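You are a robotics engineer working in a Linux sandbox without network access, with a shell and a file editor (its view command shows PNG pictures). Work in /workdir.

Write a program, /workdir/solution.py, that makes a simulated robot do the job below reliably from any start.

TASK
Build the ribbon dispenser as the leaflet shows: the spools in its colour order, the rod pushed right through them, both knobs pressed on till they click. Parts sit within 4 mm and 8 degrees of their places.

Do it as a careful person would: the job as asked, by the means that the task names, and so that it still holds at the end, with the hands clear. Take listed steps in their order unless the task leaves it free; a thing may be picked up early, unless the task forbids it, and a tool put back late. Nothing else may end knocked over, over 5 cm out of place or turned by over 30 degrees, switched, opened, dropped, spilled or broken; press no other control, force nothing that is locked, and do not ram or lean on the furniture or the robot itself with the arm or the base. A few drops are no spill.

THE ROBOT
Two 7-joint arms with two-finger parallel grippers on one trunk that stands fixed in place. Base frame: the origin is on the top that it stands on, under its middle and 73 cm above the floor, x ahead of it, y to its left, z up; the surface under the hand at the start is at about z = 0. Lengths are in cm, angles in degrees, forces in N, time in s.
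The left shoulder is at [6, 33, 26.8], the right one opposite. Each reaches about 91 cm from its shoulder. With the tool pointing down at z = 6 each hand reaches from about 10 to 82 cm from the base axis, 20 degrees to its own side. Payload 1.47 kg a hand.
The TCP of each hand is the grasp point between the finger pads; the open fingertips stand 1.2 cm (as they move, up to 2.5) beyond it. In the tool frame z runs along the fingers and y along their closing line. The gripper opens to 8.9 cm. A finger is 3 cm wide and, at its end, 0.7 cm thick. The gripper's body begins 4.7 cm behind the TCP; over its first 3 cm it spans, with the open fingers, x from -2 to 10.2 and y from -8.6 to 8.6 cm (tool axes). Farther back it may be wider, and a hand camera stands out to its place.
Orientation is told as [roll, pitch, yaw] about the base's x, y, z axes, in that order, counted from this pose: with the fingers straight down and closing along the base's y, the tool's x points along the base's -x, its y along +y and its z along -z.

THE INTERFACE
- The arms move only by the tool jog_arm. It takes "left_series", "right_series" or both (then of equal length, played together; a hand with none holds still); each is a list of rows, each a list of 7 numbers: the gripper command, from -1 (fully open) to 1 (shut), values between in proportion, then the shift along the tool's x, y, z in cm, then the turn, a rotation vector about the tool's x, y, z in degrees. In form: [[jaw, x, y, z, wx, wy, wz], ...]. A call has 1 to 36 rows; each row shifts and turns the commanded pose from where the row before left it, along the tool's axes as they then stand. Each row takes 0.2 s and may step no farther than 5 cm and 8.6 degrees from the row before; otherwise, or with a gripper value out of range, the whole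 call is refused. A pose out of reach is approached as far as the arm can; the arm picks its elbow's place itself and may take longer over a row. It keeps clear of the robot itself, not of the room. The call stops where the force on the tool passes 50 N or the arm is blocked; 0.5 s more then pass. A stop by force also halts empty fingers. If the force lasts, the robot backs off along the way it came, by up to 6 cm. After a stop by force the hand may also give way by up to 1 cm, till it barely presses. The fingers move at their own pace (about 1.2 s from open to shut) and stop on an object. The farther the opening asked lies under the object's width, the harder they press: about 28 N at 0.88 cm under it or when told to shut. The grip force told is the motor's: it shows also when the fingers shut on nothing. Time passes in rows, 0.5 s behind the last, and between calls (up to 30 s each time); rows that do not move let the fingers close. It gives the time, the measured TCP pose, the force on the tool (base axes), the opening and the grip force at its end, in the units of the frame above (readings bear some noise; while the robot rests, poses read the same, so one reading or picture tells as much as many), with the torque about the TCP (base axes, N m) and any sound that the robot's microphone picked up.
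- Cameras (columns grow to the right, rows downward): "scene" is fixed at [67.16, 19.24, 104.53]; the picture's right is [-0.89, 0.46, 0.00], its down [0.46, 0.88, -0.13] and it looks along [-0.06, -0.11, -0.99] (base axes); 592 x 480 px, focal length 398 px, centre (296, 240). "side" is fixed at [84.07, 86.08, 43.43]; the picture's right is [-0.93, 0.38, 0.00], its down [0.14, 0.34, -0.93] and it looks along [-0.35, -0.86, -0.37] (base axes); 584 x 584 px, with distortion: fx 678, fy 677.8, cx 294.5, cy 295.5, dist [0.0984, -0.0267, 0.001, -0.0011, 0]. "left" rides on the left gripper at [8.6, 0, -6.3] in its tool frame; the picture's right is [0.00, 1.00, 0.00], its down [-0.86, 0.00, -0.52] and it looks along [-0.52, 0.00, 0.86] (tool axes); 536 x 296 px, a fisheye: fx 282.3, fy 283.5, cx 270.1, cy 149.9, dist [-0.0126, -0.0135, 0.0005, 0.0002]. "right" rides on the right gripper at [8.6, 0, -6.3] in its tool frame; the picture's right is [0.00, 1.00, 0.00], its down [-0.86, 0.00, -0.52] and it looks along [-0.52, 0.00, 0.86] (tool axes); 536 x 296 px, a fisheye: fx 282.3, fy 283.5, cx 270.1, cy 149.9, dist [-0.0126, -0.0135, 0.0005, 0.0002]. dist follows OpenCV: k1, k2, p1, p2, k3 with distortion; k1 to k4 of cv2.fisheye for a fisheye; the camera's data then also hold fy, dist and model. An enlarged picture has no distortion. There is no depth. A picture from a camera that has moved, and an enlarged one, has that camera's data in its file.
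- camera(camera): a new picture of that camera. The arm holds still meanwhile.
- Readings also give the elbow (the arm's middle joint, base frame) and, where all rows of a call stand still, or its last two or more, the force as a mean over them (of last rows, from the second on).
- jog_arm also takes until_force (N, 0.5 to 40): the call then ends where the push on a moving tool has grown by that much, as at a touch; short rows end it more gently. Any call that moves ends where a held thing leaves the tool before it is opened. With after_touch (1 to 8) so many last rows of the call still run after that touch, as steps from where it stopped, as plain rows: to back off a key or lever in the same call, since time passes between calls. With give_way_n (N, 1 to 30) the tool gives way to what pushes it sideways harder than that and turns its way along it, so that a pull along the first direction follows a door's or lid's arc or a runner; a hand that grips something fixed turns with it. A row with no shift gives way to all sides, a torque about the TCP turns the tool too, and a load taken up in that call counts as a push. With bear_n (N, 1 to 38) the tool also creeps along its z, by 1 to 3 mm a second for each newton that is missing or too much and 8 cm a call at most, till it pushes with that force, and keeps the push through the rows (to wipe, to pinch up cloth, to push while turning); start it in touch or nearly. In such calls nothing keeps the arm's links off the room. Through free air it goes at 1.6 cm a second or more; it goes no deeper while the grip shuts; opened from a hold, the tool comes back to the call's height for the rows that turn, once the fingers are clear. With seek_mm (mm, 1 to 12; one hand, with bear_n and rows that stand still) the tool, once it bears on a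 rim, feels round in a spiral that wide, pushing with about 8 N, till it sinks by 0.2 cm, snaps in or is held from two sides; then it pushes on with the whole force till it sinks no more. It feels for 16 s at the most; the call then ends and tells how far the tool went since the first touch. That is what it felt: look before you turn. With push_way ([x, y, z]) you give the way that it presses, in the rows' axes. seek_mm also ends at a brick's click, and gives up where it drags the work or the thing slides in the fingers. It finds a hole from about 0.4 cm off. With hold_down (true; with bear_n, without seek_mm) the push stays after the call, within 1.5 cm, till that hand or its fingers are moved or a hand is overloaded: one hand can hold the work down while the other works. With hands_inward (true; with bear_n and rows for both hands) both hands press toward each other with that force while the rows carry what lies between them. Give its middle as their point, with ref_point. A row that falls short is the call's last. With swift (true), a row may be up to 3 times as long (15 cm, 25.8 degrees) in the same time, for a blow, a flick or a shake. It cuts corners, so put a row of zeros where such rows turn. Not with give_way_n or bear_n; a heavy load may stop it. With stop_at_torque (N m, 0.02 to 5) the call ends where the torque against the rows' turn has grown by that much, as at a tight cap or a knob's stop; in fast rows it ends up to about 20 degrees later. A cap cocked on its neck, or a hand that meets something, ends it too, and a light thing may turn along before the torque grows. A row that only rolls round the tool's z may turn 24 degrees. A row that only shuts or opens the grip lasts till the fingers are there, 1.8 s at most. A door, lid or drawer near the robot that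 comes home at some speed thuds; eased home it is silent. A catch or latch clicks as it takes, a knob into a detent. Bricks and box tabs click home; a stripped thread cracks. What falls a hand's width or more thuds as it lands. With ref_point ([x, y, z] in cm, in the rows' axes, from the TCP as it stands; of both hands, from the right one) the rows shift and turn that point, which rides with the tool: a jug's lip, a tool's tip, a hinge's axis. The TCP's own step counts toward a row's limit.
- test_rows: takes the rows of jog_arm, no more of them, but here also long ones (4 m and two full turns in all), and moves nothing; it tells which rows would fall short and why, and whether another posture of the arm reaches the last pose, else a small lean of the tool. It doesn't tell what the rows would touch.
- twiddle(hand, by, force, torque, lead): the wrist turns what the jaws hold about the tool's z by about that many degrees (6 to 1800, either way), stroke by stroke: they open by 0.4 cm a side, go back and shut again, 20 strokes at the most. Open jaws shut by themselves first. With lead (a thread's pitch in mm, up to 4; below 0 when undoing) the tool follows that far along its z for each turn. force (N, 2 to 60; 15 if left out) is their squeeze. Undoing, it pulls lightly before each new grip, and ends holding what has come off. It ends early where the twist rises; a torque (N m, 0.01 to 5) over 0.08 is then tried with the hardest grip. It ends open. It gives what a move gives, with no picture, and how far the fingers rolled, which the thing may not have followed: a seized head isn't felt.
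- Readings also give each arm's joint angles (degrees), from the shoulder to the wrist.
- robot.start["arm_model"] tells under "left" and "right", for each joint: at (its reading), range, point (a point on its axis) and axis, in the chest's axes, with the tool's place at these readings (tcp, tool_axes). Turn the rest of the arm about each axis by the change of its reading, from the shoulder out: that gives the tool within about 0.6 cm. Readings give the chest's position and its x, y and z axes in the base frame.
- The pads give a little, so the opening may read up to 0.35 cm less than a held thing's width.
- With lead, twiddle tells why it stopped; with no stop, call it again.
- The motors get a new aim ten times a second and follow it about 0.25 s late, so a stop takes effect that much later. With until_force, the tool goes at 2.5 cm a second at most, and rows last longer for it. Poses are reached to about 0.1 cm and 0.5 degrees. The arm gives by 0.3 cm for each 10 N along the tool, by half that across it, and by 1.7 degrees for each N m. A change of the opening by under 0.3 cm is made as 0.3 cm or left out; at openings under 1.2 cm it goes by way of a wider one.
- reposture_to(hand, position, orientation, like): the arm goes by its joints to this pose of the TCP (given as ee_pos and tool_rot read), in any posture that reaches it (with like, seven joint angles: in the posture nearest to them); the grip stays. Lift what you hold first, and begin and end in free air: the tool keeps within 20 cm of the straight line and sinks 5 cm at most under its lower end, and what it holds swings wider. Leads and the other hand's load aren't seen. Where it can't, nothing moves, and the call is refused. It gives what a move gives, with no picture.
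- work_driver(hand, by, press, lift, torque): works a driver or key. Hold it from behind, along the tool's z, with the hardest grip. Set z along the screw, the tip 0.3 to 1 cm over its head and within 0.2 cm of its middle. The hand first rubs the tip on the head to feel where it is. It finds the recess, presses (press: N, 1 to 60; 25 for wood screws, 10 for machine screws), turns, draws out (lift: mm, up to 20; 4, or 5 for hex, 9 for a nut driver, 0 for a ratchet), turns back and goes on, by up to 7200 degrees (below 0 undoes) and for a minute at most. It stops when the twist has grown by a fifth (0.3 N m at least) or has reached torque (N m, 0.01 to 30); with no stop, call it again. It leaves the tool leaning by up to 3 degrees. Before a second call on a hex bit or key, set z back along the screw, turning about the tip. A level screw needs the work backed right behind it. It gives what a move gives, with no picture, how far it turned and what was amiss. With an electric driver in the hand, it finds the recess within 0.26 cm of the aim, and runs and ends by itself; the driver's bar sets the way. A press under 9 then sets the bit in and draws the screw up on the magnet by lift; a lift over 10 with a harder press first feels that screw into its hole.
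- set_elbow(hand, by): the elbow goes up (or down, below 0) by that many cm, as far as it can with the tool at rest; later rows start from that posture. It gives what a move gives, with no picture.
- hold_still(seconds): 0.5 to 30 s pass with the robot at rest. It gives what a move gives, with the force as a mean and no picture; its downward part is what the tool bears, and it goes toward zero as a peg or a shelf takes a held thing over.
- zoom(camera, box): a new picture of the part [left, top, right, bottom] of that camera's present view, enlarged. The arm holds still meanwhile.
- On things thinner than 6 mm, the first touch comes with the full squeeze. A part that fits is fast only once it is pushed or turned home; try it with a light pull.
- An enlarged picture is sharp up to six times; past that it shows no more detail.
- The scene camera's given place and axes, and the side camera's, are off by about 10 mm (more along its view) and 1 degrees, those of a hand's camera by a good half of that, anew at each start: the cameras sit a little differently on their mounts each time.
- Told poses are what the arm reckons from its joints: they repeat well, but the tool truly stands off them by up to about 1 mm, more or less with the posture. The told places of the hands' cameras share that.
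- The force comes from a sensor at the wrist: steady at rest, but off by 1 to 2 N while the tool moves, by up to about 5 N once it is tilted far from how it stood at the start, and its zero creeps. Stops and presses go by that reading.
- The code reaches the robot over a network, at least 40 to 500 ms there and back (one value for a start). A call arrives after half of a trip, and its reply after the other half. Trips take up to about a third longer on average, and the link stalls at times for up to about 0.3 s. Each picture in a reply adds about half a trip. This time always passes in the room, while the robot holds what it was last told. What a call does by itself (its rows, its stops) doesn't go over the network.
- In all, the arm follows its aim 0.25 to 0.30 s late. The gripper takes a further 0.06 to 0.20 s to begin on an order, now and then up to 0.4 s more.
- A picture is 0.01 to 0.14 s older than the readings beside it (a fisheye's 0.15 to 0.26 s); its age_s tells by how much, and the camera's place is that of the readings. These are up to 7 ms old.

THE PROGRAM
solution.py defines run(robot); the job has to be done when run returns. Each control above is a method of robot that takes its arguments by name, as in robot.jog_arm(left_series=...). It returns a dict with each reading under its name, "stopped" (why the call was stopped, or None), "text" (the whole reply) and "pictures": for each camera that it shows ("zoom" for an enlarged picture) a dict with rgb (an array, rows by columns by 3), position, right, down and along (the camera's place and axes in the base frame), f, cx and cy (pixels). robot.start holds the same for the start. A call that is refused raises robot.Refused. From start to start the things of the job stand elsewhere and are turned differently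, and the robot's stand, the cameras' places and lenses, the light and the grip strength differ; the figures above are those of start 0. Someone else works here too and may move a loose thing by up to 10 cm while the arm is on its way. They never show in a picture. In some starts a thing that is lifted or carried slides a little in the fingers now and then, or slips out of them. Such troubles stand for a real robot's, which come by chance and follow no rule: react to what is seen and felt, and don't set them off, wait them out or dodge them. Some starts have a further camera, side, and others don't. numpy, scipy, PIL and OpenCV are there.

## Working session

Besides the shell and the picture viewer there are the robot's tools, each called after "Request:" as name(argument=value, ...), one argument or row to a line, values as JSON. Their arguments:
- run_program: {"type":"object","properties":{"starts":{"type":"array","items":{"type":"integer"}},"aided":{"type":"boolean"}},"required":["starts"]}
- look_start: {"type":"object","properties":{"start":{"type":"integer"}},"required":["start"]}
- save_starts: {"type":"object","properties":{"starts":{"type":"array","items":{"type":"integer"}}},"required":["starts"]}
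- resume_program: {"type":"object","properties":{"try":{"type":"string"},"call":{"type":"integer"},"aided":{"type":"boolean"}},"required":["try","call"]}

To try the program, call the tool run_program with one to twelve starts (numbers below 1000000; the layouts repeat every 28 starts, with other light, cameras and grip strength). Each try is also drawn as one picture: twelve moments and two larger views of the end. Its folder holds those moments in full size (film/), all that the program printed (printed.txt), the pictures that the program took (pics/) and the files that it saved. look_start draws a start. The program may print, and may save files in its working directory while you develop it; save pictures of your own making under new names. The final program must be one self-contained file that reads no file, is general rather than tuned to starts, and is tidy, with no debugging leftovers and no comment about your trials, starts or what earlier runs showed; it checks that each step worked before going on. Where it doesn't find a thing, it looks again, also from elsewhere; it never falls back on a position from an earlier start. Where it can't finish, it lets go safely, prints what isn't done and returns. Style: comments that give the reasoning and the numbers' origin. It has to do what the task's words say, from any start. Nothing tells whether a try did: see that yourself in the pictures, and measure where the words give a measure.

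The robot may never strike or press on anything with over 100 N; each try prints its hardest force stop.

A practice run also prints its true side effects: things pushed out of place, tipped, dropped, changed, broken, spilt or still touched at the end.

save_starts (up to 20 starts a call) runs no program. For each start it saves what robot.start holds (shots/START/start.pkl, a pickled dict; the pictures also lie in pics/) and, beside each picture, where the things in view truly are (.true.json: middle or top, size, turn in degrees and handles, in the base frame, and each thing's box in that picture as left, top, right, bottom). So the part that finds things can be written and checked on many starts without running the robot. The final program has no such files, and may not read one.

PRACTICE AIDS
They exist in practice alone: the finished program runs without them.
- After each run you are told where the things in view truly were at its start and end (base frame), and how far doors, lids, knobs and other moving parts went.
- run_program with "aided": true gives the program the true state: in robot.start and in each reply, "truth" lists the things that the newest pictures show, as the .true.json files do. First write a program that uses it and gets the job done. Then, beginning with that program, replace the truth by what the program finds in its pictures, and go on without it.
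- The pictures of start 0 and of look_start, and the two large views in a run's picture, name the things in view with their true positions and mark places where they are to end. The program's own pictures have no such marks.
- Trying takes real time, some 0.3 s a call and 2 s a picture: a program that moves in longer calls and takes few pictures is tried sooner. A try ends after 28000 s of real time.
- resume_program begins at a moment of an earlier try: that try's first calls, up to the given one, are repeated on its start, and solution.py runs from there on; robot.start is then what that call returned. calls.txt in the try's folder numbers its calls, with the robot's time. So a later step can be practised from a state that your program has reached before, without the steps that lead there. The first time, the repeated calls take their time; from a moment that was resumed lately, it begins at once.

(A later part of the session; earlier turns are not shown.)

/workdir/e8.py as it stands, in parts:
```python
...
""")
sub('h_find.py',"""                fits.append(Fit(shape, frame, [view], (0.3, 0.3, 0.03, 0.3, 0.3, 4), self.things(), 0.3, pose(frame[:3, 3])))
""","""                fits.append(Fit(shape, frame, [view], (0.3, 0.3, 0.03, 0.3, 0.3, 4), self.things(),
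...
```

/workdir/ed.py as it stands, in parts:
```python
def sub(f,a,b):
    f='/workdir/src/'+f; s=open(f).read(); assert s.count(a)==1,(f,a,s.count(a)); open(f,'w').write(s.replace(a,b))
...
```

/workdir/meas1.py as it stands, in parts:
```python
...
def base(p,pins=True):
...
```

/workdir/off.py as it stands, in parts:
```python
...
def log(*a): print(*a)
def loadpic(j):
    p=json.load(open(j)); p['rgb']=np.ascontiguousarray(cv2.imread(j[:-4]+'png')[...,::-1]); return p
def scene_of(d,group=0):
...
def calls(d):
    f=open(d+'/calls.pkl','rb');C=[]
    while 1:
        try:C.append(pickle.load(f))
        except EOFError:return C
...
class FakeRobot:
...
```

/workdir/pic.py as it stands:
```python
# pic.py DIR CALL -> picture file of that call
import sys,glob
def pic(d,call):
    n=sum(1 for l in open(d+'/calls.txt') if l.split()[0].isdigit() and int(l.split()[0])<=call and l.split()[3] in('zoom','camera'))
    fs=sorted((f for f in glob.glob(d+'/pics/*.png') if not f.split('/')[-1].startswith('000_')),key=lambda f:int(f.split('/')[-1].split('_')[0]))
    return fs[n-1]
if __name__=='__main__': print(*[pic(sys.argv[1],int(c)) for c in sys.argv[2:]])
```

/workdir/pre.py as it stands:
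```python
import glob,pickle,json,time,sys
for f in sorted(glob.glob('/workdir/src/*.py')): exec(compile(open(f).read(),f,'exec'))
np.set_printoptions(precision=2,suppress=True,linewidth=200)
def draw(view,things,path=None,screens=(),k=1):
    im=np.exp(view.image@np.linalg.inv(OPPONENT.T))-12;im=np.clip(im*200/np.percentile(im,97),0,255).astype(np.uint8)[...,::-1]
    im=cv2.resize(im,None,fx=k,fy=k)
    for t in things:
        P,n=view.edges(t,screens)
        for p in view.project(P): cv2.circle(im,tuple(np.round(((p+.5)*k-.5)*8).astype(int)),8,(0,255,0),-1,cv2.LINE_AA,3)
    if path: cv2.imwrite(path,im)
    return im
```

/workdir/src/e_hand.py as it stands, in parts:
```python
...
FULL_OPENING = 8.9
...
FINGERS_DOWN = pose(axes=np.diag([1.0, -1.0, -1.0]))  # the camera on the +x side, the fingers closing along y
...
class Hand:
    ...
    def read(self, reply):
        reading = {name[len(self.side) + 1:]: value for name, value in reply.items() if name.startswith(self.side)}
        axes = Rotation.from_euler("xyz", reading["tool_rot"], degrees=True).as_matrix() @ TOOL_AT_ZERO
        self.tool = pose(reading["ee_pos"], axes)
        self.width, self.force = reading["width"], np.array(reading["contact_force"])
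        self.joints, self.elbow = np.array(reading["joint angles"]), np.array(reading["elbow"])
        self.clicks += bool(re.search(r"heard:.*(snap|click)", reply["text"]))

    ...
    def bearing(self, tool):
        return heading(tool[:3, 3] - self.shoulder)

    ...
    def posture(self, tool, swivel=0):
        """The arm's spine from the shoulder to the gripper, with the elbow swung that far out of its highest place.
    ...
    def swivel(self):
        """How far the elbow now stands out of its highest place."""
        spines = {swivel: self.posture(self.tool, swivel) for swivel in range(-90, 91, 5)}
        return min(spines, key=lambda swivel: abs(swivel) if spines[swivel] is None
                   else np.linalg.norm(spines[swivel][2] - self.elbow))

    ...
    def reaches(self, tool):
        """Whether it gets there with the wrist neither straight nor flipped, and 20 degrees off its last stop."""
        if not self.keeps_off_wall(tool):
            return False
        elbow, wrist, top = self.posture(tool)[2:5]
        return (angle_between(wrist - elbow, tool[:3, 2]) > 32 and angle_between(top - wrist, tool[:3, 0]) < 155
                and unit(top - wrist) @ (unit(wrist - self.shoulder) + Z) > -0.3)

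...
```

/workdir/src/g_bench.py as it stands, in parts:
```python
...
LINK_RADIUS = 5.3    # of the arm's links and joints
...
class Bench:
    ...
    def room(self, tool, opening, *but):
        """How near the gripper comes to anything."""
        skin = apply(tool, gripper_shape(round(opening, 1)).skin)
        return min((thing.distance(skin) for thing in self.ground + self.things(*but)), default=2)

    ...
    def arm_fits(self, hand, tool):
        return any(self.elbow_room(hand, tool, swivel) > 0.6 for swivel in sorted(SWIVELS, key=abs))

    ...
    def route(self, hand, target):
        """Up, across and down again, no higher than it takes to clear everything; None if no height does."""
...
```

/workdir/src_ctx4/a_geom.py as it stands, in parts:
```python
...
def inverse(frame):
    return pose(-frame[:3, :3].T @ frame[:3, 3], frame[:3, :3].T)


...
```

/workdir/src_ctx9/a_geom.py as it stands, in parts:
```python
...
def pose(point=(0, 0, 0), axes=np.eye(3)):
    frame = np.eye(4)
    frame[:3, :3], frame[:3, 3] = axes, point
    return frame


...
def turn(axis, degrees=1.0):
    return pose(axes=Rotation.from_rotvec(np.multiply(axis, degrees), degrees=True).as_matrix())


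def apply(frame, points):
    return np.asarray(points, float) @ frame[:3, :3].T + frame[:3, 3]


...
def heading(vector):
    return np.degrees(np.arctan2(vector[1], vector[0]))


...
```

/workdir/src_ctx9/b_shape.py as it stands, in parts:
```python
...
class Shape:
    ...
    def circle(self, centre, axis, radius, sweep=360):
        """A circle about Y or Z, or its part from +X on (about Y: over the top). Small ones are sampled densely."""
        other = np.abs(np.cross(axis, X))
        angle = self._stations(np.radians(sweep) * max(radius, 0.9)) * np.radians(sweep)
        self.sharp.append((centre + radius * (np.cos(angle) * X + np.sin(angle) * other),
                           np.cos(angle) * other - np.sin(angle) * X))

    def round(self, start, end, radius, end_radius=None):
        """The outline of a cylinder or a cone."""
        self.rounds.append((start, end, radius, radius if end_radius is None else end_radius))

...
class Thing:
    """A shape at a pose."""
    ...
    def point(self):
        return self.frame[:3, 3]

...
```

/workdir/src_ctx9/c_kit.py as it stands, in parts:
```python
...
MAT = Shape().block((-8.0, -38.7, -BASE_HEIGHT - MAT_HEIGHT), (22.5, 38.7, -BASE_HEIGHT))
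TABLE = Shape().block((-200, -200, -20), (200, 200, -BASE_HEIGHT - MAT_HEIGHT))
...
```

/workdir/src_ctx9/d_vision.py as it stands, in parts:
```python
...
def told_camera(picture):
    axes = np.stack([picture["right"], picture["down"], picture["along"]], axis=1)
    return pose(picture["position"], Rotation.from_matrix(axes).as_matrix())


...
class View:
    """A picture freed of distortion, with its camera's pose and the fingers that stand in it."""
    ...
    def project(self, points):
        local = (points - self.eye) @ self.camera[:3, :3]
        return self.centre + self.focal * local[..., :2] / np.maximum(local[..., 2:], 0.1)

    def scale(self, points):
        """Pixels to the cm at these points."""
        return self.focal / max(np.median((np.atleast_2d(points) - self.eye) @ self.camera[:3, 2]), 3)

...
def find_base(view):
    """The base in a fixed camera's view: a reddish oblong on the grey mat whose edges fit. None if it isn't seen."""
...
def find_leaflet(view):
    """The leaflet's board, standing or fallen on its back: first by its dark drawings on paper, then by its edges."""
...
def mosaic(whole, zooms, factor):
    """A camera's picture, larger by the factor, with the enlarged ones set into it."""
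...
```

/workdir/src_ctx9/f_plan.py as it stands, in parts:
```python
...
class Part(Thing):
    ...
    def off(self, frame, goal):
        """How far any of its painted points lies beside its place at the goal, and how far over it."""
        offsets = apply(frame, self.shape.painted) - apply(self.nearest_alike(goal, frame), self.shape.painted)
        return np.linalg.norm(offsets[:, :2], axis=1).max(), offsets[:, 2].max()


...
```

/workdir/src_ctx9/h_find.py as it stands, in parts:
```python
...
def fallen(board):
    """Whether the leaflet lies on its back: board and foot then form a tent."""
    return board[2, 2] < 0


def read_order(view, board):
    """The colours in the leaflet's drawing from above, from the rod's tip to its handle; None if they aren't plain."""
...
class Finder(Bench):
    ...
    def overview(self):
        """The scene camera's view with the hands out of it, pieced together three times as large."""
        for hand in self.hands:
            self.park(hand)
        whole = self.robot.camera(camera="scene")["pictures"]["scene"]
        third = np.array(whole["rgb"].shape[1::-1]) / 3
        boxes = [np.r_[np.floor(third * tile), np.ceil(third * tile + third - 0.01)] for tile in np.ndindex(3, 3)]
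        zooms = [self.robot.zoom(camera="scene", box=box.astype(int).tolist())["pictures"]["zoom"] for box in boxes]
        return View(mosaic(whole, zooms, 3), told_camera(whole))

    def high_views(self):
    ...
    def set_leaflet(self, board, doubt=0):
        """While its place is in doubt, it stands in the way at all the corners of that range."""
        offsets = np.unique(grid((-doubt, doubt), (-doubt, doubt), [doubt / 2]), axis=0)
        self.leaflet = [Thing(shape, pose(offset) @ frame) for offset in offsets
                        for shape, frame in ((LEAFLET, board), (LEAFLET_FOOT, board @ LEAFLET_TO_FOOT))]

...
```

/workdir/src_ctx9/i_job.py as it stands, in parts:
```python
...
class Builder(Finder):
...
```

```bash
cd /workdir && cat > t38.py <<'E'
exec(open('off.py').read())
d=sys.argv[1]
whole,zooms=scene_of(d)
view=View(mosaic(whole,zooms,3),told_camera(whole))
b=Builder(FakeRobot(int(d.split('start')[-1])))
C=calls(d)
for h in b.hands: h.read(C[-1][3]); h.aim=h.tool; b.away.add(h); print(h.tool[:3,3],h.joints)
fb,fl=find_base(view),find_leaflet(view)
print(fb.quality,fb.frame.round(2),fl.quality,fl.frame.round(2),fallen(fl.frame))
b.base.frame=fb.frame; b.ground=[Thing(s,fb.frame) for s in (MAT,TABLE)]; b.set_leaflet(fl.frame,2.5)
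hand=b.hands[0]; hand.base=fb.frame
for y, roll, pitch, distance in ((6, 0, -10, 27), (8, 0, 0, 19), (8, -80, 0, 19), (-6, -40, -20, 19),(-6, 70, 0, 19), (8, 60, 20, 19), (10, 110, 0, 21), (10, -30, -20, 21)):
    spot=apply(hand.base,(1.5,y,0)); tool=turn(Z,hand.bearing(pose(spot))+roll)@turn(Y,pitch)@FINGERS_DOWN
    tool=pose(spot-apply(tool@hand.mount,distance*Z),tool[:3,:3])
    print(y,roll,hand.reaches(tool),b.arm_fits(hand,tool),round(b.room(tool,FULL_OPENING),1),bool(b.route(hand,tool)))
pickle.dump((fb.frame,fl.frame),open('/tmp/f.pkl','wb'))
E
python3 t38.py runs/037_start2845; grep -n "def draw" -A14 pre.py; grep -n "def find_leaflet" -A40 src/d_vision.py; grep -n LEAFLET src/c_kit.py
```

```text
[48.   50.02 37.98] [ -1.6  -4.3 -19.4  96.6  -1.5  87.5 -21. ]
[ 47.94 -50.08  37.93] [  1.7  -4.6 -22.6  96.9  -1.7  87.3 -20.6]
4:def draw(view,things,path=None,screens=(),k=1):
5-    im=np.exp(view.image@np.linalg.inv(OPPONENT.T))-12;im=np.clip(im*200/np.percentile(im,97),0,255).astype(np.uint8)[...,::-1]
6-    im=cv2.resize(im,None,fx=k,fy=k)
7-    for t in things:
8-        P,n=view.edges(t,screens)
9-        for p in view.project(P): cv2.circle(im,tuple(np.round(((p+.5)*k-.5)*8).astype(int)),8,(0,255,0),-1,cv2.LINE_AA,3)
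10-    if path: cv2.imwrite(path,im)
11-    return im
274:def find_leaflet(view):
275-    """The leaflet's board, standing or fallen on its back: first by its dark drawings on paper, then by its edges."""
276-    brightness = cv2.GaussianBlur(view.image[..., 0], (0, 0), 0.6 * view.scale(np.array([30, 0, 10])))
277-    spots = np.vstack([LEAFLET_INK, LEAFLET_PAPER])
278-    pattern = np.r_[-np.ones(len(LEAFLET_INK)), np.ones(len(LEAFLET_PAPER))]
279-    places, likely = grid(np.arange(10, 75, 1.5), np.arange(-65, 66, 1.5), [0]), []
280-    for lie, yaw in itertools.product((LEAFLET_UPRIGHT, LEAFLET_FALLEN), range(-90, 91, 5)):
281-        frame = turn(Z, yaw) @ lie
282-        pixels = view.project(apply(frame, spots) + places[:, None])
283-        values, seen = sample(brightness, pixels), sample(view.valid, pixels) > 0
284-        values = seen * (values - (seen * values).sum(1, keepdims=True) / (seen.sum(1, keepdims=True) + 1e-9))
285-        scores = values @ pattern / np.sqrt((values ** 2).sum(1) + 0.5)
286-        likely.append((scores.max(), shift(*places[scores.argmax()]) @ frame))
287-    fits = []
288-    for _, frame in sorted(likely, key=lambda entry: -entry[0])[:4]:
289-        frames = [pose(frame[:3, 3]) @ turn(Z, spin) @ pose(axes=frame[:3, :3]) for spin in spread(4, 2)]
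290-        fits.append(best_fit(LEAFLET, frames, grid(spread(2, 0.4), spread(2, 0.4), spread(1.5, 1.5)), [view],
291-                             (1, 1, 0.3, 0.7, 0.7, 3), blur=0.35, pivot=pose(frame[:3, 3]), tries=2))
292-    return max((fit for fit in fits if fit.quality > 0.35), key=lambda fit: fit.quality, default=None)
293-
294-
295-def mosaic(whole, zooms, factor):
296-    """A camera's picture, larger by the factor, with the enlarged ones set into it."""
297-    def lens(picture):
298-        return np.array([[picture["f"], 0, picture["cx"] - 0.5], [0, picture["f"], picture["cy"] - 0.5], [0, 0, 1]])
299-
300-    large = {name: factor * whole[name] for name in ("f", "cx", "cy")}
301-    large["rgb"] = cv2.resize(whole["rgb"], None, fx=factor, fy=factor)
302-    for zoom in zooms:
303-        cv2.warpAffine(zoom["rgb"], (lens(large) @ np.linalg.inv(lens(zoom)))[:2], large["rgb"].shape[1::-1],
304-                       large["rgb"], borderMode=cv2.BORDER_TRANSPARENT)
305-    return large
158:LEAFLET = leaflet_shape()
159:LEAFLET_INK = np.array([(0, y, z) for y, z in (
162:LEAFLET_PAPER = np.array([(0, y, z) for y, z in (
165:LEAFLET_SPOOLS = [(0, 3.4 + 1.44 * place, -9.55) for place in range(10)]  # in its drawing from above
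167:LEAFLET_FOOT = Shape().block((-20, -21, -0.3), (0, 21, 0.2)).solid((-18, -0.5, 0), (-7, 0.5, 12))
168:LEAFLET_TO_FOOT = shift(z=-14.85) @ turn(Y, 30)
169:LEAFLET_UPRIGHT, LEAFLET_FALLEN = shift(z=13.2) @ turn(Y, -30), shift(z=11) @ turn(Y, -134)  # over the tableTraceback (most recent call last):
  File "/workdir/t38.py", line 9, in <module>
    print(fb.quality,fb.frame.round(2),fl.quality,fl.frame.round(2),fallen(fl.frame))
                                       ^^^^^^^^^^
AttributeError: 'NoneType' object has no attribute 'quality'
```

```bash
cd /workdir && grep -h "^examine" runs/02[3-9]*/log.txt runs/03*/log.txt | sed -E 's/ \[.*//' | awk '{q=$NF; k=$(NF-1); a[k]=a[k]" "q} END{for(k in a) print k, a[k]}'; for k in "guide bar" "rod"; do echo $k; grep -h "^measure $k" runs/02[3-9]*/log.txt runs/03*/log.txt | sed -E 's/ \[.*//' | awk '{print $NF}' | sort -n | tr '\n' ' '; echo; done; grep -h "inspect guide" runs/03*/log.txt | awk '{print $4}' | sort -n | tr '\n' ' '
```

```text
rod  0.71 0.74 0.77 0.74 0.73 0.71 0.72 0.74 0.8 0.75
plate  0.73
spool  0.12 0.82 0.14 0.8 0.2 0.18 0.32 0.24 0.27 0.32 0.33 0.32 0.17 0.27 0.44 0.46 0.46 0.46 0.47 0.46 0.37 0.89 0.27 0.84 0.92 0.92 0.92 0.91 0.92 0.84 0.18 0.86 0.13 0.92 0.88 0.19 0.87 0.1 0.86 0.1 0.92 0.25 0.84 0.83 0.18 0.85 0.27 0.79 0.29 0.15 0.12 0.23 0.87 0.87 0.85 0.83 0.21 0.9 0.81
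knob  0.15 0.92 0.19 0.87 0.78 0.15 0.83
bar  0.33 0.86 0.3 0.58 0.95 0.62 0.94 0.41
guide bar
0.2 0.39 0.53 0.76 0.82 0.83 0.84 0.85 0.86 0.86 0.88 0.88 0.89 0.89 0.89 0.89 0.89 0.89 0.89 0.89 0.9 0.9 0.9 0.9 0.9 0.9 0.9 0.9 0.9 0.9 0.9 0.9 0.9 0.9 0.9 0.9 0.9 0.91 0.91 0.91 0.91 0.91 0.91 0.91 0.91 0.91 0.92 0.92 0.92 0.92 0.93 0.93 0.93 0.94 0.94 0.95 0.95 0.95 0.95 0.95 0.95 0.95 0.95 0.95 0.95 0.95 0.95 0.95 0.95 0.95 0.95 0.96 0.96 0.96 0.96 0.96 0.96 0.96 0.96 0.96 0.96 0.96 0.96 0.96 0.96 0.96 0.96 0.96 0.96 0.96 0.96 0.96 0.96 0.96 0.96 0.96 0.96 0.96 0.97 
rod
0.46 0.5 0.5 0.51 0.54 0.55 0.74 0.74 0.76 0.77 0.77 0.77 0.77 0.78 0.79 0.79 0.79 0.79 0.79 0.8 0.8 0.8 0.8 0.81 0.81 0.81 0.81 0.81 0.81 0.82 0.82 0.82 0.82 0.82 0.82 0.83 0.83 0.83 0.83 0.83 0.83 0.83 0.83 0.84 0.84 0.85 0.85 0.85 0.85 0.85 0.86 0.86 0.86 0.86 0.86 0.87 0.87 0.88 0.88 0.91 
0.9 0.91 0.91 0.92 0.92 0.93 0.93 0.93 0.93 0.93 0.93 0.94 0.94 0.94 0.94 0.94 0.94 0.94 0.94 0.95 0.95 0.95 0.95 0.95 0.95 0.95 0.95 0.95 0.95 0.96 0.96 0.96 
```

```bash
cd /workdir; ls runs/037_start2845/pics | grep png | tr '\n' ' '; cat > t39.py <<'E'
exec(open('off.py').read())
d=sys.argv[1]
whole,zooms=scene_of(d)
view=View(mosaic(whole,zooms,3),told_camera(whole))
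a=draw(view,[]); a=cv2.resize(a,None,fx=1072/a.shape[1],fy=1072/a.shape[1],interpolation=cv2.INTER_AREA); ims=[]
for j in sorted(glob.glob(d+'/pics/*left.json')+glob.glob(d+'/pics/*right.json'))[4:6]:
    p=loadpic(j); v=View(p,told_camera(p)); f=find_leaflet(v); print(j,f and (f.quality,f.point,heading(f.frame[:3,1]),fallen(f.frame),f.count))
    ims.append(cv2.resize(draw(v,[f] if f else []),(536,296)))
cv2.imwrite('v.png',np.vstack([a,np.hstack(ims)]))
E
python3 t39.py runs/037_start2845
```

```text
000_left.png 000_right.png 000_scene.png 000_side.png 001_left.png 002_right.png 034_scene.png 035_zoom.png 036_zoom.png 037_zoom.png 038_zoom.png 039_zoom.png 040_zoom.png 041_zoom.png 042_zoom.png 043_zoom.png 047_left.png 054_right.png 063_left.png 065_scene.png 066_zoom.png 067_zoom.png 068_zoom.png 069_zoom.png 070_zoom.png 071_zoom.png 072_zoom.png 073_zoom.png 074_zoom.png 078_left.png 085_right.png 091_left.png runs/037_start2845/pics/047_left.json None
runs/037_start2845/pics/054_right.json None
```

View /workdir/v.png

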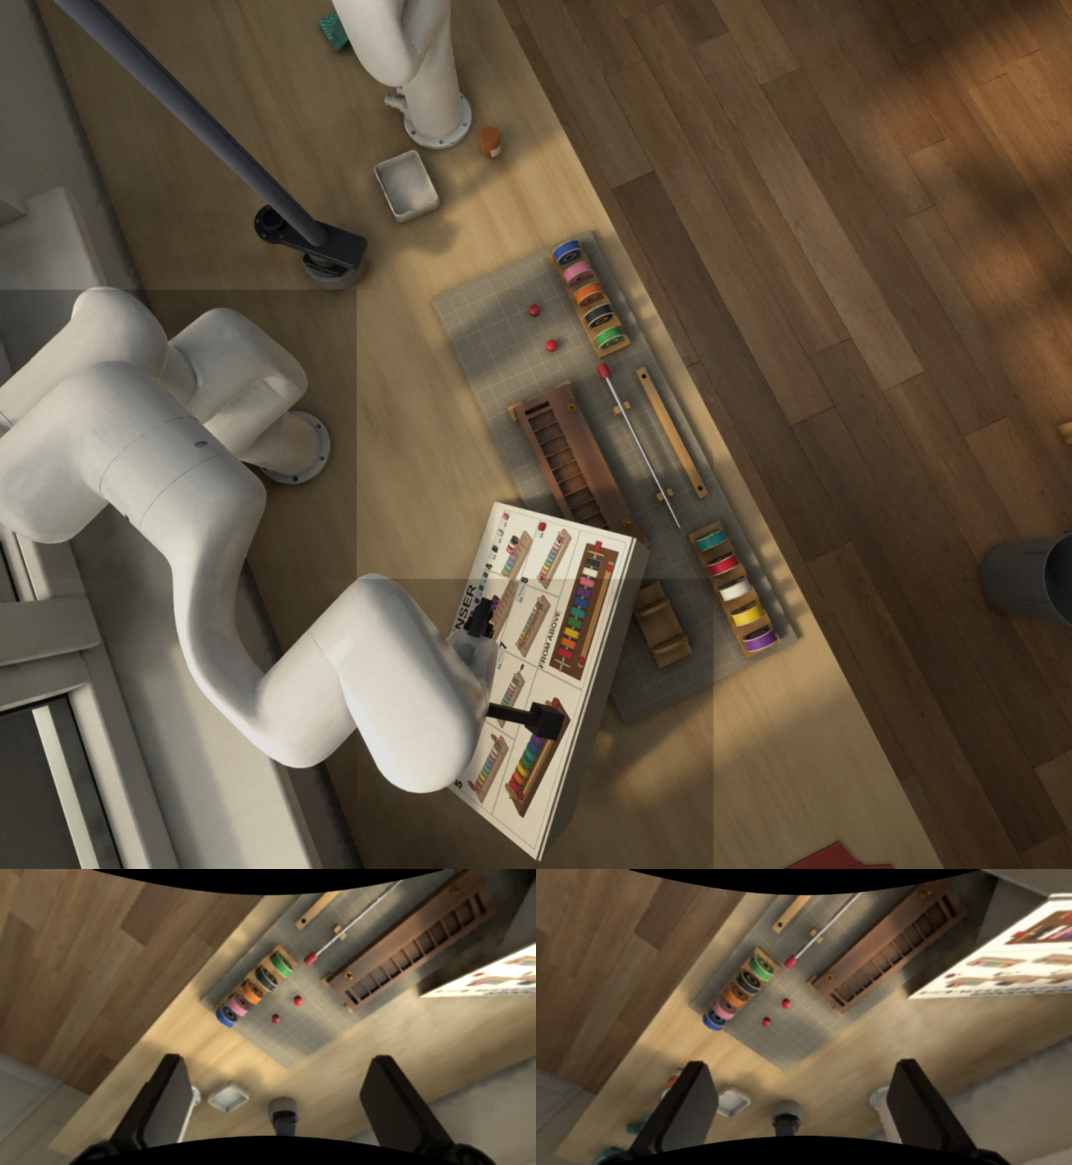

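```bash
cd /workdir; sed -i 's/\[4:6\]/[6:7]/' t39.py; python3 t39.py runs/037_start2845 2>&1 | head -1; sed -n 1,272p src/d_vision.py
```

```text
runs/037_start2845/pics/063_left.json (np.float64(0.36871164072119844), array([51.05, -0.31, 14.66]), np.float64(140.78348685631363), np.False_, 285)
# --------------------------------------------------------------------------------------------------
# Vision: shapes are matched to the edges in pictures
# --------------------------------------------------------------------------------------------------

# Brightness and two hue axes, from logarithms of R, G and B: so shade and exposure change only the first.
OPPONENT = np.array([[1, 1, 1], [3, -3, 0], [1.5, 1.5, -3]], np.float32) / 3
LOGARITHMS = np.log(np.arange(256, dtype=np.float32) + 12)  # 12 keeps the grain of dark parts down

# Brightness and hue (red - green, yellow - blue) of the ribbons against the grey mat, in light of a middling kind.
RIBBONS = {"red": (-0.1, 1.06, 0.29), "orange": (0.1, 0.52, 0.79), "yellow": (0.2, 0.12, 1.11),
           "green": (-0.1, -0.56, 0.09), "teal": (0.0, -0.96, -0.54), "blue": (0.0, -0.35, -0.81),
           "purple": (0.0, 0.38, -0.52), "pink": (0.5, 0.41, -0.06), "white": (0.7, -0.03, -0.06),
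           "black": (-0.5, -0.02, -0.1)}
# Hues, and how far light and gloss may carry them.
PAINTS = {**{name: (colour[1:], 0.45) for name, colour in RIBBONS.items()},
          "walnut": ((0.22, 0.22), 0.24), "beech": ((0.26, 0.5), 0.37), "red": ((0.95, 0.3), 0.55)}


def name_ribbons(colours, names):
    """Pairs colours and names so that they agree best overall, as {index: name}; shade makes brightness count less."""
    misfit = np.linalg.norm((np.reshape(colours, (-1, 1, 3)) - [RIBBONS[name] for name in names]) * (0.3, 1, 1), axis=2)
    return {i: names[j] for i, j in zip(*linear_sum_assignment(misfit ** 2)) if misfit[i, j] < 0.5}


def told_camera(picture):
    axes = np.stack([picture["right"], picture["down"], picture["along"]], axis=1)
    return pose(picture["position"], Rotation.from_matrix(axes).as_matrix())


def lens_pixels(picture, local):
    """Where points in the camera's axes fall in its picture, through its lens."""
    lens = np.array([[picture["f"], 0, picture["cx"]], [0, picture.get("fy", picture["f"]), picture["cy"]], [0, 0, 1]])
    project = cv2.fisheye.projectPoints if picture.get("model") == "fisheye" else cv2.projectPoints
    distortion = np.array(picture.get("dist", np.zeros(5)), float)
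    return project(np.array(local, float).reshape(-1, 1, 3), np.zeros(3), np.zeros(3), lens, distortion)[0][:, 0]


def sample(image, pixels):
    """The image's values at a 2-D array of pixels; zero outside."""
    pixels = pixels.astype(np.float32)
    return np.concatenate([cv2.remap(image, pixels[row:row + 30000], None, cv2.INTER_LINEAR)
                           for row in range(0, len(pixels), 30000)])  # remap takes under 32767 rows


def edge_directions(image, smooth):
    """Each pixel's edge direction as a doubled angle, near length 1 on any clear edge."""
    faint = 0.04 / np.hypot(1.6, smooth)  # the slope of a step of a tenth in brightness
    field, margin = np.empty((*image.shape[:2], 2), np.float32), int(4 * smooth + 3)
    for top in range(0, len(image), 150):  # band by band, to save memory
        band = cv2.GaussianBlur(image[max(top - margin, 0):top + 150 + margin], (0, 0), smooth)
        dx, dy = (cv2.Sobel(band, cv2.CV_32F, *way, scale=1 / 8)[min(top, margin):][:150] for way in ((1, 0), (0, 1)))
        xx, yy, xy = (np.einsum("ijk,ijk->ij", *pair) for pair in ((dx, dx), (dy, dy), (dx, dy)))
        field[top:top + 150] = np.dstack([xx - yy, 2 * xy]) / (xx + yy + np.float32(faint ** 2))[..., None]
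    return field


class View:
    """A picture freed of distortion, with its camera's pose and the fingers that stand in it."""

    def __init__(self, picture, camera, tool=None, fingers=(), grey=(0, 0)):
        self.camera, self.tool, self.fingers, self.grey = camera, tool, list(fingers), grey
        self.focal, self.centre = picture["f"], np.array([picture["cx"], picture["cy"]]) - 0.5
        image = LOGARITHMS[picture["rgb"]] @ OPPONENT.T
        self.valid = np.ones(image.shape[:2], np.uint8)
        if picture.get("model"):
            rows, columns = (int(1.35 * size) for size in image.shape[:2])  # room for the unbent corners
            self.centre = np.array([columns, rows]) / 2
            rays = grid(np.arange(columns) - self.centre[0], np.arange(rows) - self.centre[1], [self.focal])
            source = lens_pixels(picture, rays).reshape(columns, rows, 2).transpose(1, 0, 2) - 0.5
            image, self.valid = sample(image, source), sample(self.valid, source)
        self.valid = cv2.erode(self.valid, np.ones((9, 9)), borderType=cv2.BORDER_CONSTANT, borderValue=0)
        self.image = cv2.GaussianBlur(image, (0, 0), 0.8)
        self.heeded, self._fields = self.valid, {}
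        self.earlier = None  # a view from the same place; with it, only what has changed since is searched

    @property
    def eye(self):
        return self.camera[:3, 3]

    def project(self, points):
        local = (points - self.eye) @ self.camera[:3, :3]
        return self.centre + self.focal * local[..., :2] / np.maximum(local[..., 2:], 0.1)

    def scale(self, points):
        """Pixels to the cm at these points."""
        return self.focal / max(np.median((np.atleast_2d(points) - self.eye) @ self.camera[:3, 2]), 3)

    def shows(self, points, screens=()):
        seen = sample(self.valid, self.project(points)[None])[0] > 0
        for screen in [*screens, *self.fingers]:
            if seen.any():
                seen[seen] = ~screen.hides(points[seen], self.eye)
        return seen

    def edges(self, thing, screens=None):
        """Edge points that face the eye, and their normals in the picture; with screens, only those in sight."""
        points, tangents = thing.shape.edges(apply(inverse(thing.frame), self.eye))
        points, tangents = apply(thing.frame, points), tangents @ thing.frame[:3, :3].T
        seen = ~thing.hides(points, self.eye) if screens is None else self.shows(points, [thing, *screens])
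        points, tangents = points[seen], tangents[seen]
        return points, unit(self.project(points + 0.01 * tangents) - self.project(points))[:, ::-1] * (1, -1)

    def discount(self, things):
        """From now on, the edges that these known things account for speak for nothing else."""
        self.heeded, self._fields = self.valid.copy(), {}
        if self.earlier:
            changes = (cv2.GaussianBlur(self.image[..., i] - self.earlier.image[..., i], (0, 0), 2) for i in range(3))
            changed = sum((change - np.median(change)) ** 2 for change in changes) > 0.1 ** 2  # grain makes up to 0.05
            self.heeded *= cv2.dilate(changed.astype(np.uint8), np.ones((25, 25)))
        for thing in things:
            for point, normal in zip(*self.edges(thing, things)):
                pixel, scale = self.project(point), self.scale(point)
                ends = np.round([pixel + side * scale * normal[::-1] * (1, -1) for side in (-0.4, 0.4)]).astype(int)
                cv2.line(self.heeded, *ends.tolist(), 0, int(0.35 * scale + 1))

    def field(self, blur):
        """The heeded edges' directions, smeared by blur pixels."""
        blur = round(2 ** (round(2 * np.log2(max(blur, 0.5))) / 2), 2)
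        if blur not in self._fields:
            field = edge_directions(self.image, max(0.3, 0.4 * blur))
            field *= self.heeded[..., None]
            self._fields[blur] = cv2.GaussianBlur(field, (0, 0), 0.7 * blur, field)
        return self._fields[blur]

    def agreement(self, pixels, normals, blur):
        """For each row of pixels: 1 where all lie on edges with these normals, about 0 on a blank or in clutter."""
        doubled = np.c_[normals[:, 0] ** 2 - normals[:, 1] ** 2, 2 * normals[:, 0] * normals[:, 1]]
        return sample(self.field(blur), pixels).reshape(len(pixels), -1) @ doubled.ravel() / len(normals)

    def nearest_edges(self, pixels, normals, reach):
        """The edge nearest to each pixel along its normal, to a fraction of a pixel, and its weight."""
        steps = spread(np.ceil(reach) + 1.5, 0.5)
        line = pixels[:, None] + steps[:, None] * normals[:, None]
        sideways = normals[:, None, ::-1] * (1, -1)
        profile = np.mean([sample(self.image, line + offset * sideways) for offset in (-2, -0.7, 0.7, 2)], axis=0)
        slope, steps = np.linalg.norm(profile[:, 2:] - profile[:, :-2], axis=2), steps[2:-2]
        before, here, after = slope[:, :-2], slope[:, 1:-1], slope[:, 2:]
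        peak = (here >= before) & (here > after) & (here > 0.015) & (sample(self.valid, line[:, 2:-2]) > 0)
        best = np.argmax(peak * np.minimum(here, 0.1) * np.exp(-2 * (steps / reach) ** 2), axis=1)
        before, here, after, peak = (values[np.arange(len(best)), best] for values in (before, here, after, peak))
        offset = peak * (steps[best] + 0.25 * (before - after) / np.minimum(before - 2 * here + after, -1e-9))
        return pixels + offset[:, None] * normals, peak * np.minimum(here / 0.07, 1)

    def colour(self, points, screens=()):
        """The median brightness and hue at those of the points that are in sight."""
        points = points[self.shows(points, screens)]
        if not len(points):
            return None
        return np.median(sample(self.image, self.project(points)[None])[0], axis=0) - (0, *self.grey)

    def painted(self, pixels, paint):
        """For each row of pixels, the share that has the paint's hue."""
        hue, slack = PAINTS[paint]
        return (np.linalg.norm(sample(self.image, pixels)[..., 1:] - self.grey - hue, axis=2) < slack).mean(1)


def scan(shape, frames, offsets, views, blur, screens=None, paint=None, peaks=1):
    """Tries each pose at each offset; gives each pose's best as (score, pose), the best first. blur is in cm.

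    With a paint, only places that have it in the first view count. Without screens, nothing counts as out of sight.
    """
    found, first = [], views[0]
    for frame in frames:
        thing, tried = Thing(shape, frame), offsets
        if paint:
            spots = apply(frame, shape.painted)
            spots = spots[~thing.hides(spots, first.eye) if screens is None else first.shows(spots, [thing, *screens])]
            if len(spots) > 2:
                tried = offsets[first.painted(first.project(some_of(spots, 9) + offsets[:, None]), paint) > 0.55]
        if not len(tried):
            continue
        scores = np.zeros(len(tried))
        for view in views:
            points, normals = (some_of(values, 40 + len(values) // 6) for values in view.edges(thing, screens))
            if len(points) >= 20:
                pixels = view.project(points + tried[:, None])
                scores += view.agreement(pixels, normals, blur * view.scale(points)) / len(views)
        for _ in range(peaks):
            best = tried[scores.argmax()]
            found.append((scores.max(), shift(*best) @ frame))
            scores[np.linalg.norm(tried - best, axis=1) < 6 * blur] = -1
    return sorted((entry for entry in found if entry[0] > 0), key=lambda entry: -entry[0])


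class Fit(Thing):
    """A shape drawn on to the edges in some views, from a guess up to reach cm off.

    slack tells how far the guess may be off along and about the axes of pivot (the guess's own if none): it holds
    what the pictures don't tell. quality is the share of the edges in sight that the pictures bear out.
    """

    def __init__(self, shape, guess, views, slack, screens=(), reach=0.25, pivot=None):
        super().__init__(shape, guess)
        self.quality, self.count, self.matches = 0.0, 0, []
        pivot = guess if pivot is None else pivot
        step, stiffness = np.zeros(6), np.diag(1 / np.square(slack))
        for distance in np.r_[np.geomspace(reach, 0.05, 6), 0.05]:
            self.matches = [match for view in views if (match := self._match(view, screens, distance))]
            if not self.matches:
                return
            here = pivot @ nudge(step)
            slopes, misses, weights, reaches = (np.concatenate(column) for column in zip(
                *[self._linearise(match, here) for match in self.matches]))
            change = np.zeros(6)
            for share in (0.6, 0.4, 0.3, 0.3):  # of the reach: farther misses are other edges, and fade out
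                trust = weights / (1 + ((misses + slopes @ change) / (share * reaches)) ** 2) ** 2 / reaches ** 2
                change = -np.linalg.solve(slopes.T @ (slopes * trust[:, None]) + stiffness,
                                          slopes.T @ (trust * misses) + stiffness @ step)
            step = difference(pivot, here @ nudge(change))
            self.frame = pivot @ nudge(step) @ inverse(pivot) @ guess
        self._grade(views, screens)

    def _match(self, view, screens, distance):
        points, normals = view.edges(self, screens)
        if len(points) < 12:
            return None
        reach = max(2.0, distance * view.scale(points))
        pixels, weights = view.nearest_edges(view.project(points), normals, reach)
        return view, apply(inverse(self.frame), points), pixels, normals, weights, reach

    def _linearise(self, match, pivot):
        view, local, pixels, normals, weights, reach = match
        points = apply(self.frame, local)
        misses = [((view.project(apply(pivot @ nudge(step) @ inverse(pivot), points)) - pixels) * normals).sum(1)
                  for step in np.vstack([np.zeros(6), 1e-4 * np.eye(6)])]
        return (np.array(misses[1:]) - misses[0]).T / 1e-4, misses[0], weights, np.full(len(weights), reach)

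    def _grade(self, views, screens):
        total, self.count = 0.0, 0
        for view in views:
            points, normals = view.edges(self, screens)
            if len(points):
                total += len(points) * view.agreement(view.project(points)[None], normals, 0.02 * view.scale(points))[0]
                self.count += len(points)
        self.quality = total / max(self.count, 40)  # a few points alone prove nothing


def best_fit(shape, frames, offsets, views, slack, screens=(), blur=0.12, tries=3, pivot=None, paint=None):
    """Scans round the poses and fits the most likely ones; of quality 0 where there is none."""
    likely = scan(shape, frames, offsets, views, blur, screens, paint, peaks=max(tries // len(frames), 1))
    fits = [Fit(shape, frame, views, slack, screens, 2 * blur, pivot) for _, frame in likely[:tries]]
    return max(fits, key=lambda fit: fit.quality, default=Fit(shape, frames[0], [], slack))


def find_base(view):
    """The base in a fixed camera's view: a reddish oblong on the grey mat whose edges fit. None if it isn't seen."""
    xs, ys, height = np.arange(10, 100), np.arange(-70, 71), MAT_HEIGHT + BASE_HEIGHT
    redness = sample(view.image[..., 1], view.project(grid(xs, ys, [height])).reshape(len(xs), len(ys), 2))
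    redness = np.minimum(redness, 0.4)  # so that a bright red spool counts for no more than the wood
    patch, likely = grid(spread(19, 1), spread(19, 1), [0]), []
    for yaw in range(0, 180, 5):
        x, y, _ = np.abs(apply(turn(Z, -yaw), patch)).T
        inside, around = (x < 4.5) & (y < 14), (x < 9) & (y < 18) & ((x > 6) | (y > 15.5))
        kernel = (inside / inside.sum() - around / around.sum()).reshape(39, 39).astype(np.float32)
        likely.append(cv2.filter2D(redness, -1, kernel))
    likely, fits = np.array(likely), []
    for _ in range(5):
        yaw, row, column = np.unravel_index(likely.argmax(), likely.shape)
        likely[:, max(row - 5, 0):row + 6, max(column - 5, 0):column + 6] = 0
        middle = shift(xs[row], ys[column], height) @ turn(Z, 5 * yaw)
        view.grey = mat_hue(view, middle @ shift(-1.4))
        frames = [middle @ turn(Z, side + spin) @ shift(-1.4) for side in (0, 180) for spin in spread(6, 2)]
        offsets = grid(spread(2.4, 0.3), spread(6, 0.3), [0]) @ middle[:3, :3].T
        fits.append(best_fit(BASE, frames, offsets, [view], (1, 1, 1, 0.1, 0.1, 3), blur=0.25, paint=BASE.paint))
    return max((fit for fit in fits if fit.quality > 0.25), key=lambda fit: fit.quality, default=None)


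def mat_hue(view, base):
    """The hue that the mat round the base has in this view: the light's and the camera's colour cast."""
    colour = view.colour(apply(base, grid((-5.5, 8, 9, 10), range(-10, 11), [-BASE_HEIGHT])), [Thing(BASE, base)])
    return view.grey if colour is None else colour[1:] + view.grey
```

```bash
cd /workdir && cat src/b_shape.py; grep -n "def swing" -A8 src/a_geom.py
```

```text
# --------------------------------------------------------------------------------------------------
# Shapes: the edges that a camera can see of a thing, and the solids that hide edges or stand in the way
# --------------------------------------------------------------------------------------------------

class Solid:
    """A box along its thing's axes or, with an axis (0, 1, 2), the cylinder that fills that box."""

    def __init__(self, low, high, axis=None):
        self.centre, self.half = np.add(low, high) / 2, np.abs(np.subtract(high, low)) / 2
        self.axis, self.across = axis, [i for i in range(3) if i != axis]

    def distance(self, points):
        offset = points - self.centre
        excess = np.abs(offset) - self.half
        if self.axis is not None:
            radial = np.linalg.norm(offset[:, self.across], axis=1) - self.half[self.across[0]]
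            excess = np.c_[excess[:, self.axis], radial]
        return np.linalg.norm(np.maximum(excess, 0), axis=1) + np.minimum(excess.max(1), 0)

    def hides(self, points, eye):
        """Which rays from the points to the eye cross the solid, shrunk so that its own edges stay in sight."""
        start, ray, half = points - self.centre, eye - points + 1e-9, self.half - 0.02
        planes = np.stack([(-half - start) / ray, (half - start) / ray])
        enter, leave = np.maximum(planes.min(0).max(1), 0), np.minimum(planes.max(0).min(1), 1)
        if self.axis is not None:
            start, ray = start[:, self.across], ray[:, self.across]
            a, b, c = (ray ** 2).sum(1), (start * ray).sum(1), (start ** 2).sum(1) - half[self.across[0]] ** 2
            root = np.sqrt(np.maximum(b * b - a * c, 0))
            enter, leave = np.maximum(enter, (-b - root) / a), np.minimum(leave, (-b + root) / a)
        return leave > enter

    def skin(self, spacing):
        """Points on the surface."""
        steps = [np.linspace(-1, 1, int(np.ceil(2 * half / spacing)) + 1) for half in self.half]
        points = grid(*steps)
        points = points[np.abs(points).max(1) > 0.999]
        if self.axis is not None:
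            square = points[:, self.across]
            points[:, self.across] = unit(square) * np.abs(square).max(1, keepdims=True)
        return self.centre + points * self.half


class Shape:
    """Edges as points with tangents, round bodies whose outline depends on the eye, solids and colours."""

    def __init__(self, spacing=0.4, most=100):
        self.spacing, self.most = spacing, most  # of the points on an edge
        self.sharp, self.rounds, self.solids = [], [], []
        self.paint, self.painted = None, np.zeros((0, 3))

    def _stations(self, length):
        count = np.clip(round(length / self.spacing), 2, self.most)
        return (np.arange(count)[:, None] + 0.5) / count

    def _line(self, start, end):
        span = np.subtract(end, start)
        points = start + self._stations(np.linalg.norm(span)) * span
        return points, np.tile(unit(span), (len(points), 1))

    def lines(self, *corners):
        self.sharp += [self._line(start, end) for start, end in zip(corners, corners[1:])]

    def rectangle(self, x0, x1, y0, y1, z):
        self.lines((x0, y0, z), (x1, y0, z), (x1, y1, z), (x0, y1, z), (x0, y0, z))

    def circle(self, centre, axis, radius, sweep=360):
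        """A circle about Y or Z, or its part from +X on (about Y: over the top). Small ones are sampled densely."""
        other = np.abs(np.cross(axis, X))
        angle = self._stations(np.radians(sweep) * max(radius, 0.9)) * np.radians(sweep)
        self.sharp.append((centre + radius * (np.cos(angle) * X + np.sin(angle) * other),
                           np.cos(angle) * other - np.sin(angle) * X))

    def round(self, start, end, radius, end_radius=None):
        """The outline of a cylinder or a cone."""
        self.rounds.append((start, end, radius, radius if end_radius is None else end_radius))

    def solid(self, low, high, axis=None):
        self.solids.append(Solid(low, high, axis))
        return self

    def block(self, low, high):
        """A solid with the outline of its top."""
        self.rectangle(low[0], high[0], low[1], high[1], high[2])
        return self.solid(low, high)

    def include(self, other, offset):
        self.sharp += [(points + offset, tangents) for points, tangents in other.sharp]
        self.rounds += [(start + offset, end + offset, *radii) for start, end, *radii in other.rounds]
        for solid in other.solids:
            self.solid(solid.centre - solid.half + offset, solid.centre + solid.half + offset, solid.axis)

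    def edges(self, eye):
        found = list(self.sharp)
        for start, end, radius, end_radius in self.rounds:
            axis, length = unit(end - start), np.linalg.norm(end - start)
            along = (eye - start) @ axis
            out = eye - start - along * axis
            ratio = (radius + (end_radius - radius) * along / length) / np.linalg.norm(out)
            for side in (-1, 1) if abs(ratio) < 1 else ():
                normal = ratio * unit(out) + side * np.sqrt(1 - ratio ** 2) * np.cross(axis, unit(out))
                found.append(self._line(start + radius * normal, end + end_radius * normal))
        return [np.vstack(column) for column in zip(*found)]

    def skin(self):
        return np.vstack([solid.skin(np.clip(np.median(solid.half) / 3.5, 0.4, 1.2)) for solid in self.solids])

    def bounds(self):
        return Solid(np.min([solid.centre - solid.half for solid in self.solids], axis=0),
                     np.max([solid.centre + solid.half for solid in self.solids], axis=0))


class Thing:
    """A shape at a pose."""

    def __init__(self, shape, frame):
        self.shape, self.frame = shape, frame

    @property
    def point(self):
        return self.frame[:3, 3]

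    def distances(self, points):
        local = apply(inverse(self.frame), points)
        return np.min([solid.distance(local) for solid in self.shape.solids], axis=0)

    def distance(self, points, upto=2.0):
        """How near the nearest of the points comes, if nearer than upto."""
        bounds = self.shape.bounds
        near = points[(np.abs(apply(inverse(self.frame), points) - bounds.centre) < bounds.half + upto).all(1)]
        return min(upto, self.distances(near).min()) if len(near) else upto

    def hides(self, points, eye):
        back = inverse(self.frame)
        local, eye = apply(back, points), apply(back, eye)
        hidden = self.shape.bounds.hides(local, eye)
        if hidden.any():
            hidden[hidden] = np.any([solid.hides(local[hidden], eye) for solid in self.shape.solids], axis=0)
        return hidden
63:def swing(a, b):
64-    """The shortest turn from the direction a to b."""
65-    return turn(unit(np.cross(a, b) + 1e-9), angle_between(a, b))
66-
67-
68-def heading(vector):
69-    return np.degrees(np.arctan2(vector[1], vector[0]))
70-
71-
```

```bash
cd /workdir && cat > e12.py <<'E'
from ed import sub
sub('d_vision.py','''    def shows(self, points, screens=()):
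''','''    def leave_out(self, centres, radius):
        """Nothing counts as in sight where balls round these points stand in the picture."""
        for centre in centres:
            cv2.circle(self.valid, self.project(centre).astype(int).tolist(), int(radius * self.scale(centre)), 0, -1)

    def shows(self, points, screens=()):
''')
sub('h_find.py','''        return View(mosaic(whole, zooms, 3), told_camera(whole))
''','''        view = View(mosaic(whole, zooms, 3), told_camera(whole))
        for hand in self.hands:
            spine = np.vstack([hand.posture(hand.tool, hand.swivel()), apply(hand.tool, -5 * Z)])
            view.leave_out(np.vstack(np.linspace(spine[:-1], spine[1:], 12)), LINK_RADIUS)
        return view
''')
sub('h_find.py','''with the hands out of it, pieced''','''with the hands parked, pieced''')
E
python3 e12.py
cat > t40.py <<'E'
exec(open('off.py').read())
for d in sys.argv[1:]:
    try:
        whole,zooms=scene_of(d); C=calls(d)
        r=[r for n,name,k,r in C if name=='camera' and k.get('camera')=='scene'][0]
    except Exception as e: print(d,'skip'); continue
    b=Builder(FakeRobot(int(d.split('start')[-1]))); it=iter(zooms)
    for h in b.hands: h.read(r); b.away.add(h)
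    b.robot.camera=lambda camera:{'pictures':{'scene':whole}}; b.robot.zoom=lambda camera,box:{'pictures':{'zoom':next(it)}}
    view=b.overview(); f=find_leaflet(view)
    depth=min((apply(inverse(view.camera),h.posture(h.tool))[:,2]).min() for h in b.hands)
    L=[l.split()[1] for l in open(d+'/log.txt') if l.startswith('leaflet')]
    print(d[5:],'L%d'%(int(d.split('start')[-1])%28),f and (round(float(f.quality),2),f.count,f.point.round().tolist(),bool(read_order(view,f.frame))),L[:1],round(depth),flush=True)
E
(timeout 570 python3 t40.py runs/037* runs/035* runs/023* > a.txt 2>&1 &  timeout 570 python3 t40.py runs/032* runs/031* runs/025* > b.txt 2>&1; wait); cat a.txt b.txt | sort -k2,2V
```

```text
runs/023_start1008 skip
runs/023_start1019 skip
runs/023_start1020 skip
runs/023_start1021 skip
runs/023_start1022 skip
runs/023_start1024 skip
runs/023_start1026 skip
runs/023_start1027 skip
runs/023_start1074 skip
runs/023_start1095 skip
runs/025_start1010 skip
runs/025_start1012 skip
runs/025_start1014 skip
runs/025_start1017 skip
runs/025_start1050 skip
runs/025_start1051 skip
runs/025_start1052 skip
runs/025_start1090 skip
runs/025_start1102 skip
runs/025_start1123 skip
runs/031_start1038 skip
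runs/031_start1040 skip
runs/031_start1045 skip
runs/031_start1049 skip
runs/031_start1054 skip
runs/031_start1055 skip
runs/031_start1078 skip
runs/031_start1079 skip
runs/031_start1080 skip
runs/031_start1151 skip
runs/032_start2016 skip
runs/032_start2017 skip
runs/032_start2018 skip
runs/032_start2019 skip
runs/032_start2020 skip
runs/032_start2025 skip
runs/032_start2026 skip
runs/032_start2032 skip
runs/032_start2033 skip
runs/032_start2035 skip
runs/032_start2042 skip
runs/032_start2043 skip
runs/035_start2018 skip
runs/035_start2019 skip
runs/035_start2020 skip
runs/035_start2021 skip
runs/035_start2031 skip
runs/035_start2042 skip
runs/035_start2054 skip
runs/035_start2061 skip
runs/035_start2089 skip
runs/035_start2117 skip
runs/037_start2803 skip
runs/037_start2806 skip
runs/037_start2807 skip
runs/037_start2808 skip
runs/037_start2811 skip
runs/037_start2812 skip
runs/037_start2813 skip
runs/037_start2817 skip
runs/037_start2831 skip
runs/037_start2845 skip
```

```bash
cd /workdir && cat devlog.py | head -50; python3 - <<'E'
exec(open('/workdir/off.py').read())
C=calls('/workdir/runs/037_start2845')
print([(n,name) for n,name,k,r in C][25:45])
E
sed -n 28,36p runs/037_start2845/calls.txt
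```

```text
import pickle, time, traceback
np.set_printoptions(suppress=True, precision=2, linewidth=250)
_LOG = open('log.txt', 'w')
def log(*a):
    print(*[round(float(x), 2) if isinstance(x, (float, np.floating)) else 'STOP' if 'changed by as much' in str(x) else str(x).replace('np.float64', '').replace('array', '') for x in a], file=_LOG, flush=True)
class Spy:
    def __init__(s, robot):
        s.r = robot; s.start = robot.start; s.Refused = robot.Refused; s.n = 0; s.truth = None; s.t = 0; s.pics = 0; s.wall = {}; s.f = open('calls.pkl', 'wb'); s.t0 = time.time()
    def __getattr__(s, name):
        f = getattr(s.r, name)
        def call(**k):
            t0 = time.time(); r = f(**k); s.n += 1; s.t = r.get('t', s.t)
            s.wall[name] = s.wall.get(name, 0) + time.time() - t0
            if r.get('truth'): s.truth = r['truth']
            if r.get('pictures'): s.pics += 1
            else:
                pickle.dump((s.n, name, k, {a: b for a, b in r.items() if a not in ('pictures', 'truth')}), s.f); s.f.flush()
                extra = [l for l in r['text'].split('\n') if l.strip() and not any(l.startswith(p) for p in ('t:', 'left_', 'right_', 'chest', 'truth', 'left joints allow', 'right joints allow', 'hardest press', 'stops so far')) and 'changed by as much' not in l]
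                if extra: log('   #%d' % s.n, name, ' / '.join(extra)[:300])
            return r
        return call
def save_view(view, things, name, screens=()):
    im = np.exp(view.image @ np.linalg.inv(OPPONENT.T)) - 12
    im = np.ascontiguousarray(np.clip(im * 200 / np.percentile(im, 97), 0, 255).astype(np.uint8)[..., ::-1])
    for t in things:
        P, n = view.edges(t, screens)
        for p in view.project(P): cv2.circle(im, tuple(np.round(p * 8).astype(int)), 8, (0, 255, 0), -1, cv2.LINE_AA, 3)
    cv2.imwrite(name + '.jpg', im)
_B = []
_init0 = Builder.__init__
def _init(self, robot):
    _init0(self, robot); _B.append(self)
Builder.__init__ = _init
_VF = open('views.pkl', 'wb')
def dump_state(b):
    return dict(base=b.base.frame, leaflet=[t.frame for t in b.leaflet], scene_cam=b.first_view and b.first_view.camera, away=[h.side for h in b.away],
                holders=[([RACK.shape, PLATE_STAND.shape, ROD_RESTS.shape].index(h.shape), h.frame) for h in b.holders],
                parts=[(p.frame, p.home, p.done) for p in b.parts],
                hands=[dict(base=h.base, mount=h.mount, told_mount=h.told_mount, grey=h.grey, opening=h.opening, tool=h.tool, width=h.width,
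                            load=h.load and ([SPOOL, PLATE, ROD, BAR, KNOB].index(h.load.shape), h.load.frame)) for h in b.hands])
_look0 = Hand.look
def _look(self, points=None):
    v = _look0(self, points)
    pickle.dump((self.robot.n, self.side, dump_state(_B[0])), _VF); _VF.flush()
    return v
Hand.look = _look
[(38, 'jog_arm'), (39, 'hold_still'), (41, 'jog_arm'), (42, 'jog_arm'), (43, 'jog_arm'), (44, 'hold_still'), (46, 'reposture_to'), (47, 'reposture_to'), (48, 'jog_arm'), (49, 'jog_arm'), (50, 'jog_arm'), (51, 'hold_still'), (53, 'jog_arm'), (64, 'jog_arm'), (65, 'hold_still'), (67, 'jog_arm'), (68, 'jog_arm'), (69, 'jog_arm'), (70, 'hold_still'), (72, 'jog_arm')]
28 36.0 s camera
29 36.2 s zoom
30 36.5 s zoom
31 36.7 s zoom
32 37.0 s zoom
33 37.2 s zoom
34 37.5 s zoom
35 37.8 s zoom
36 38.0 s zoom
```

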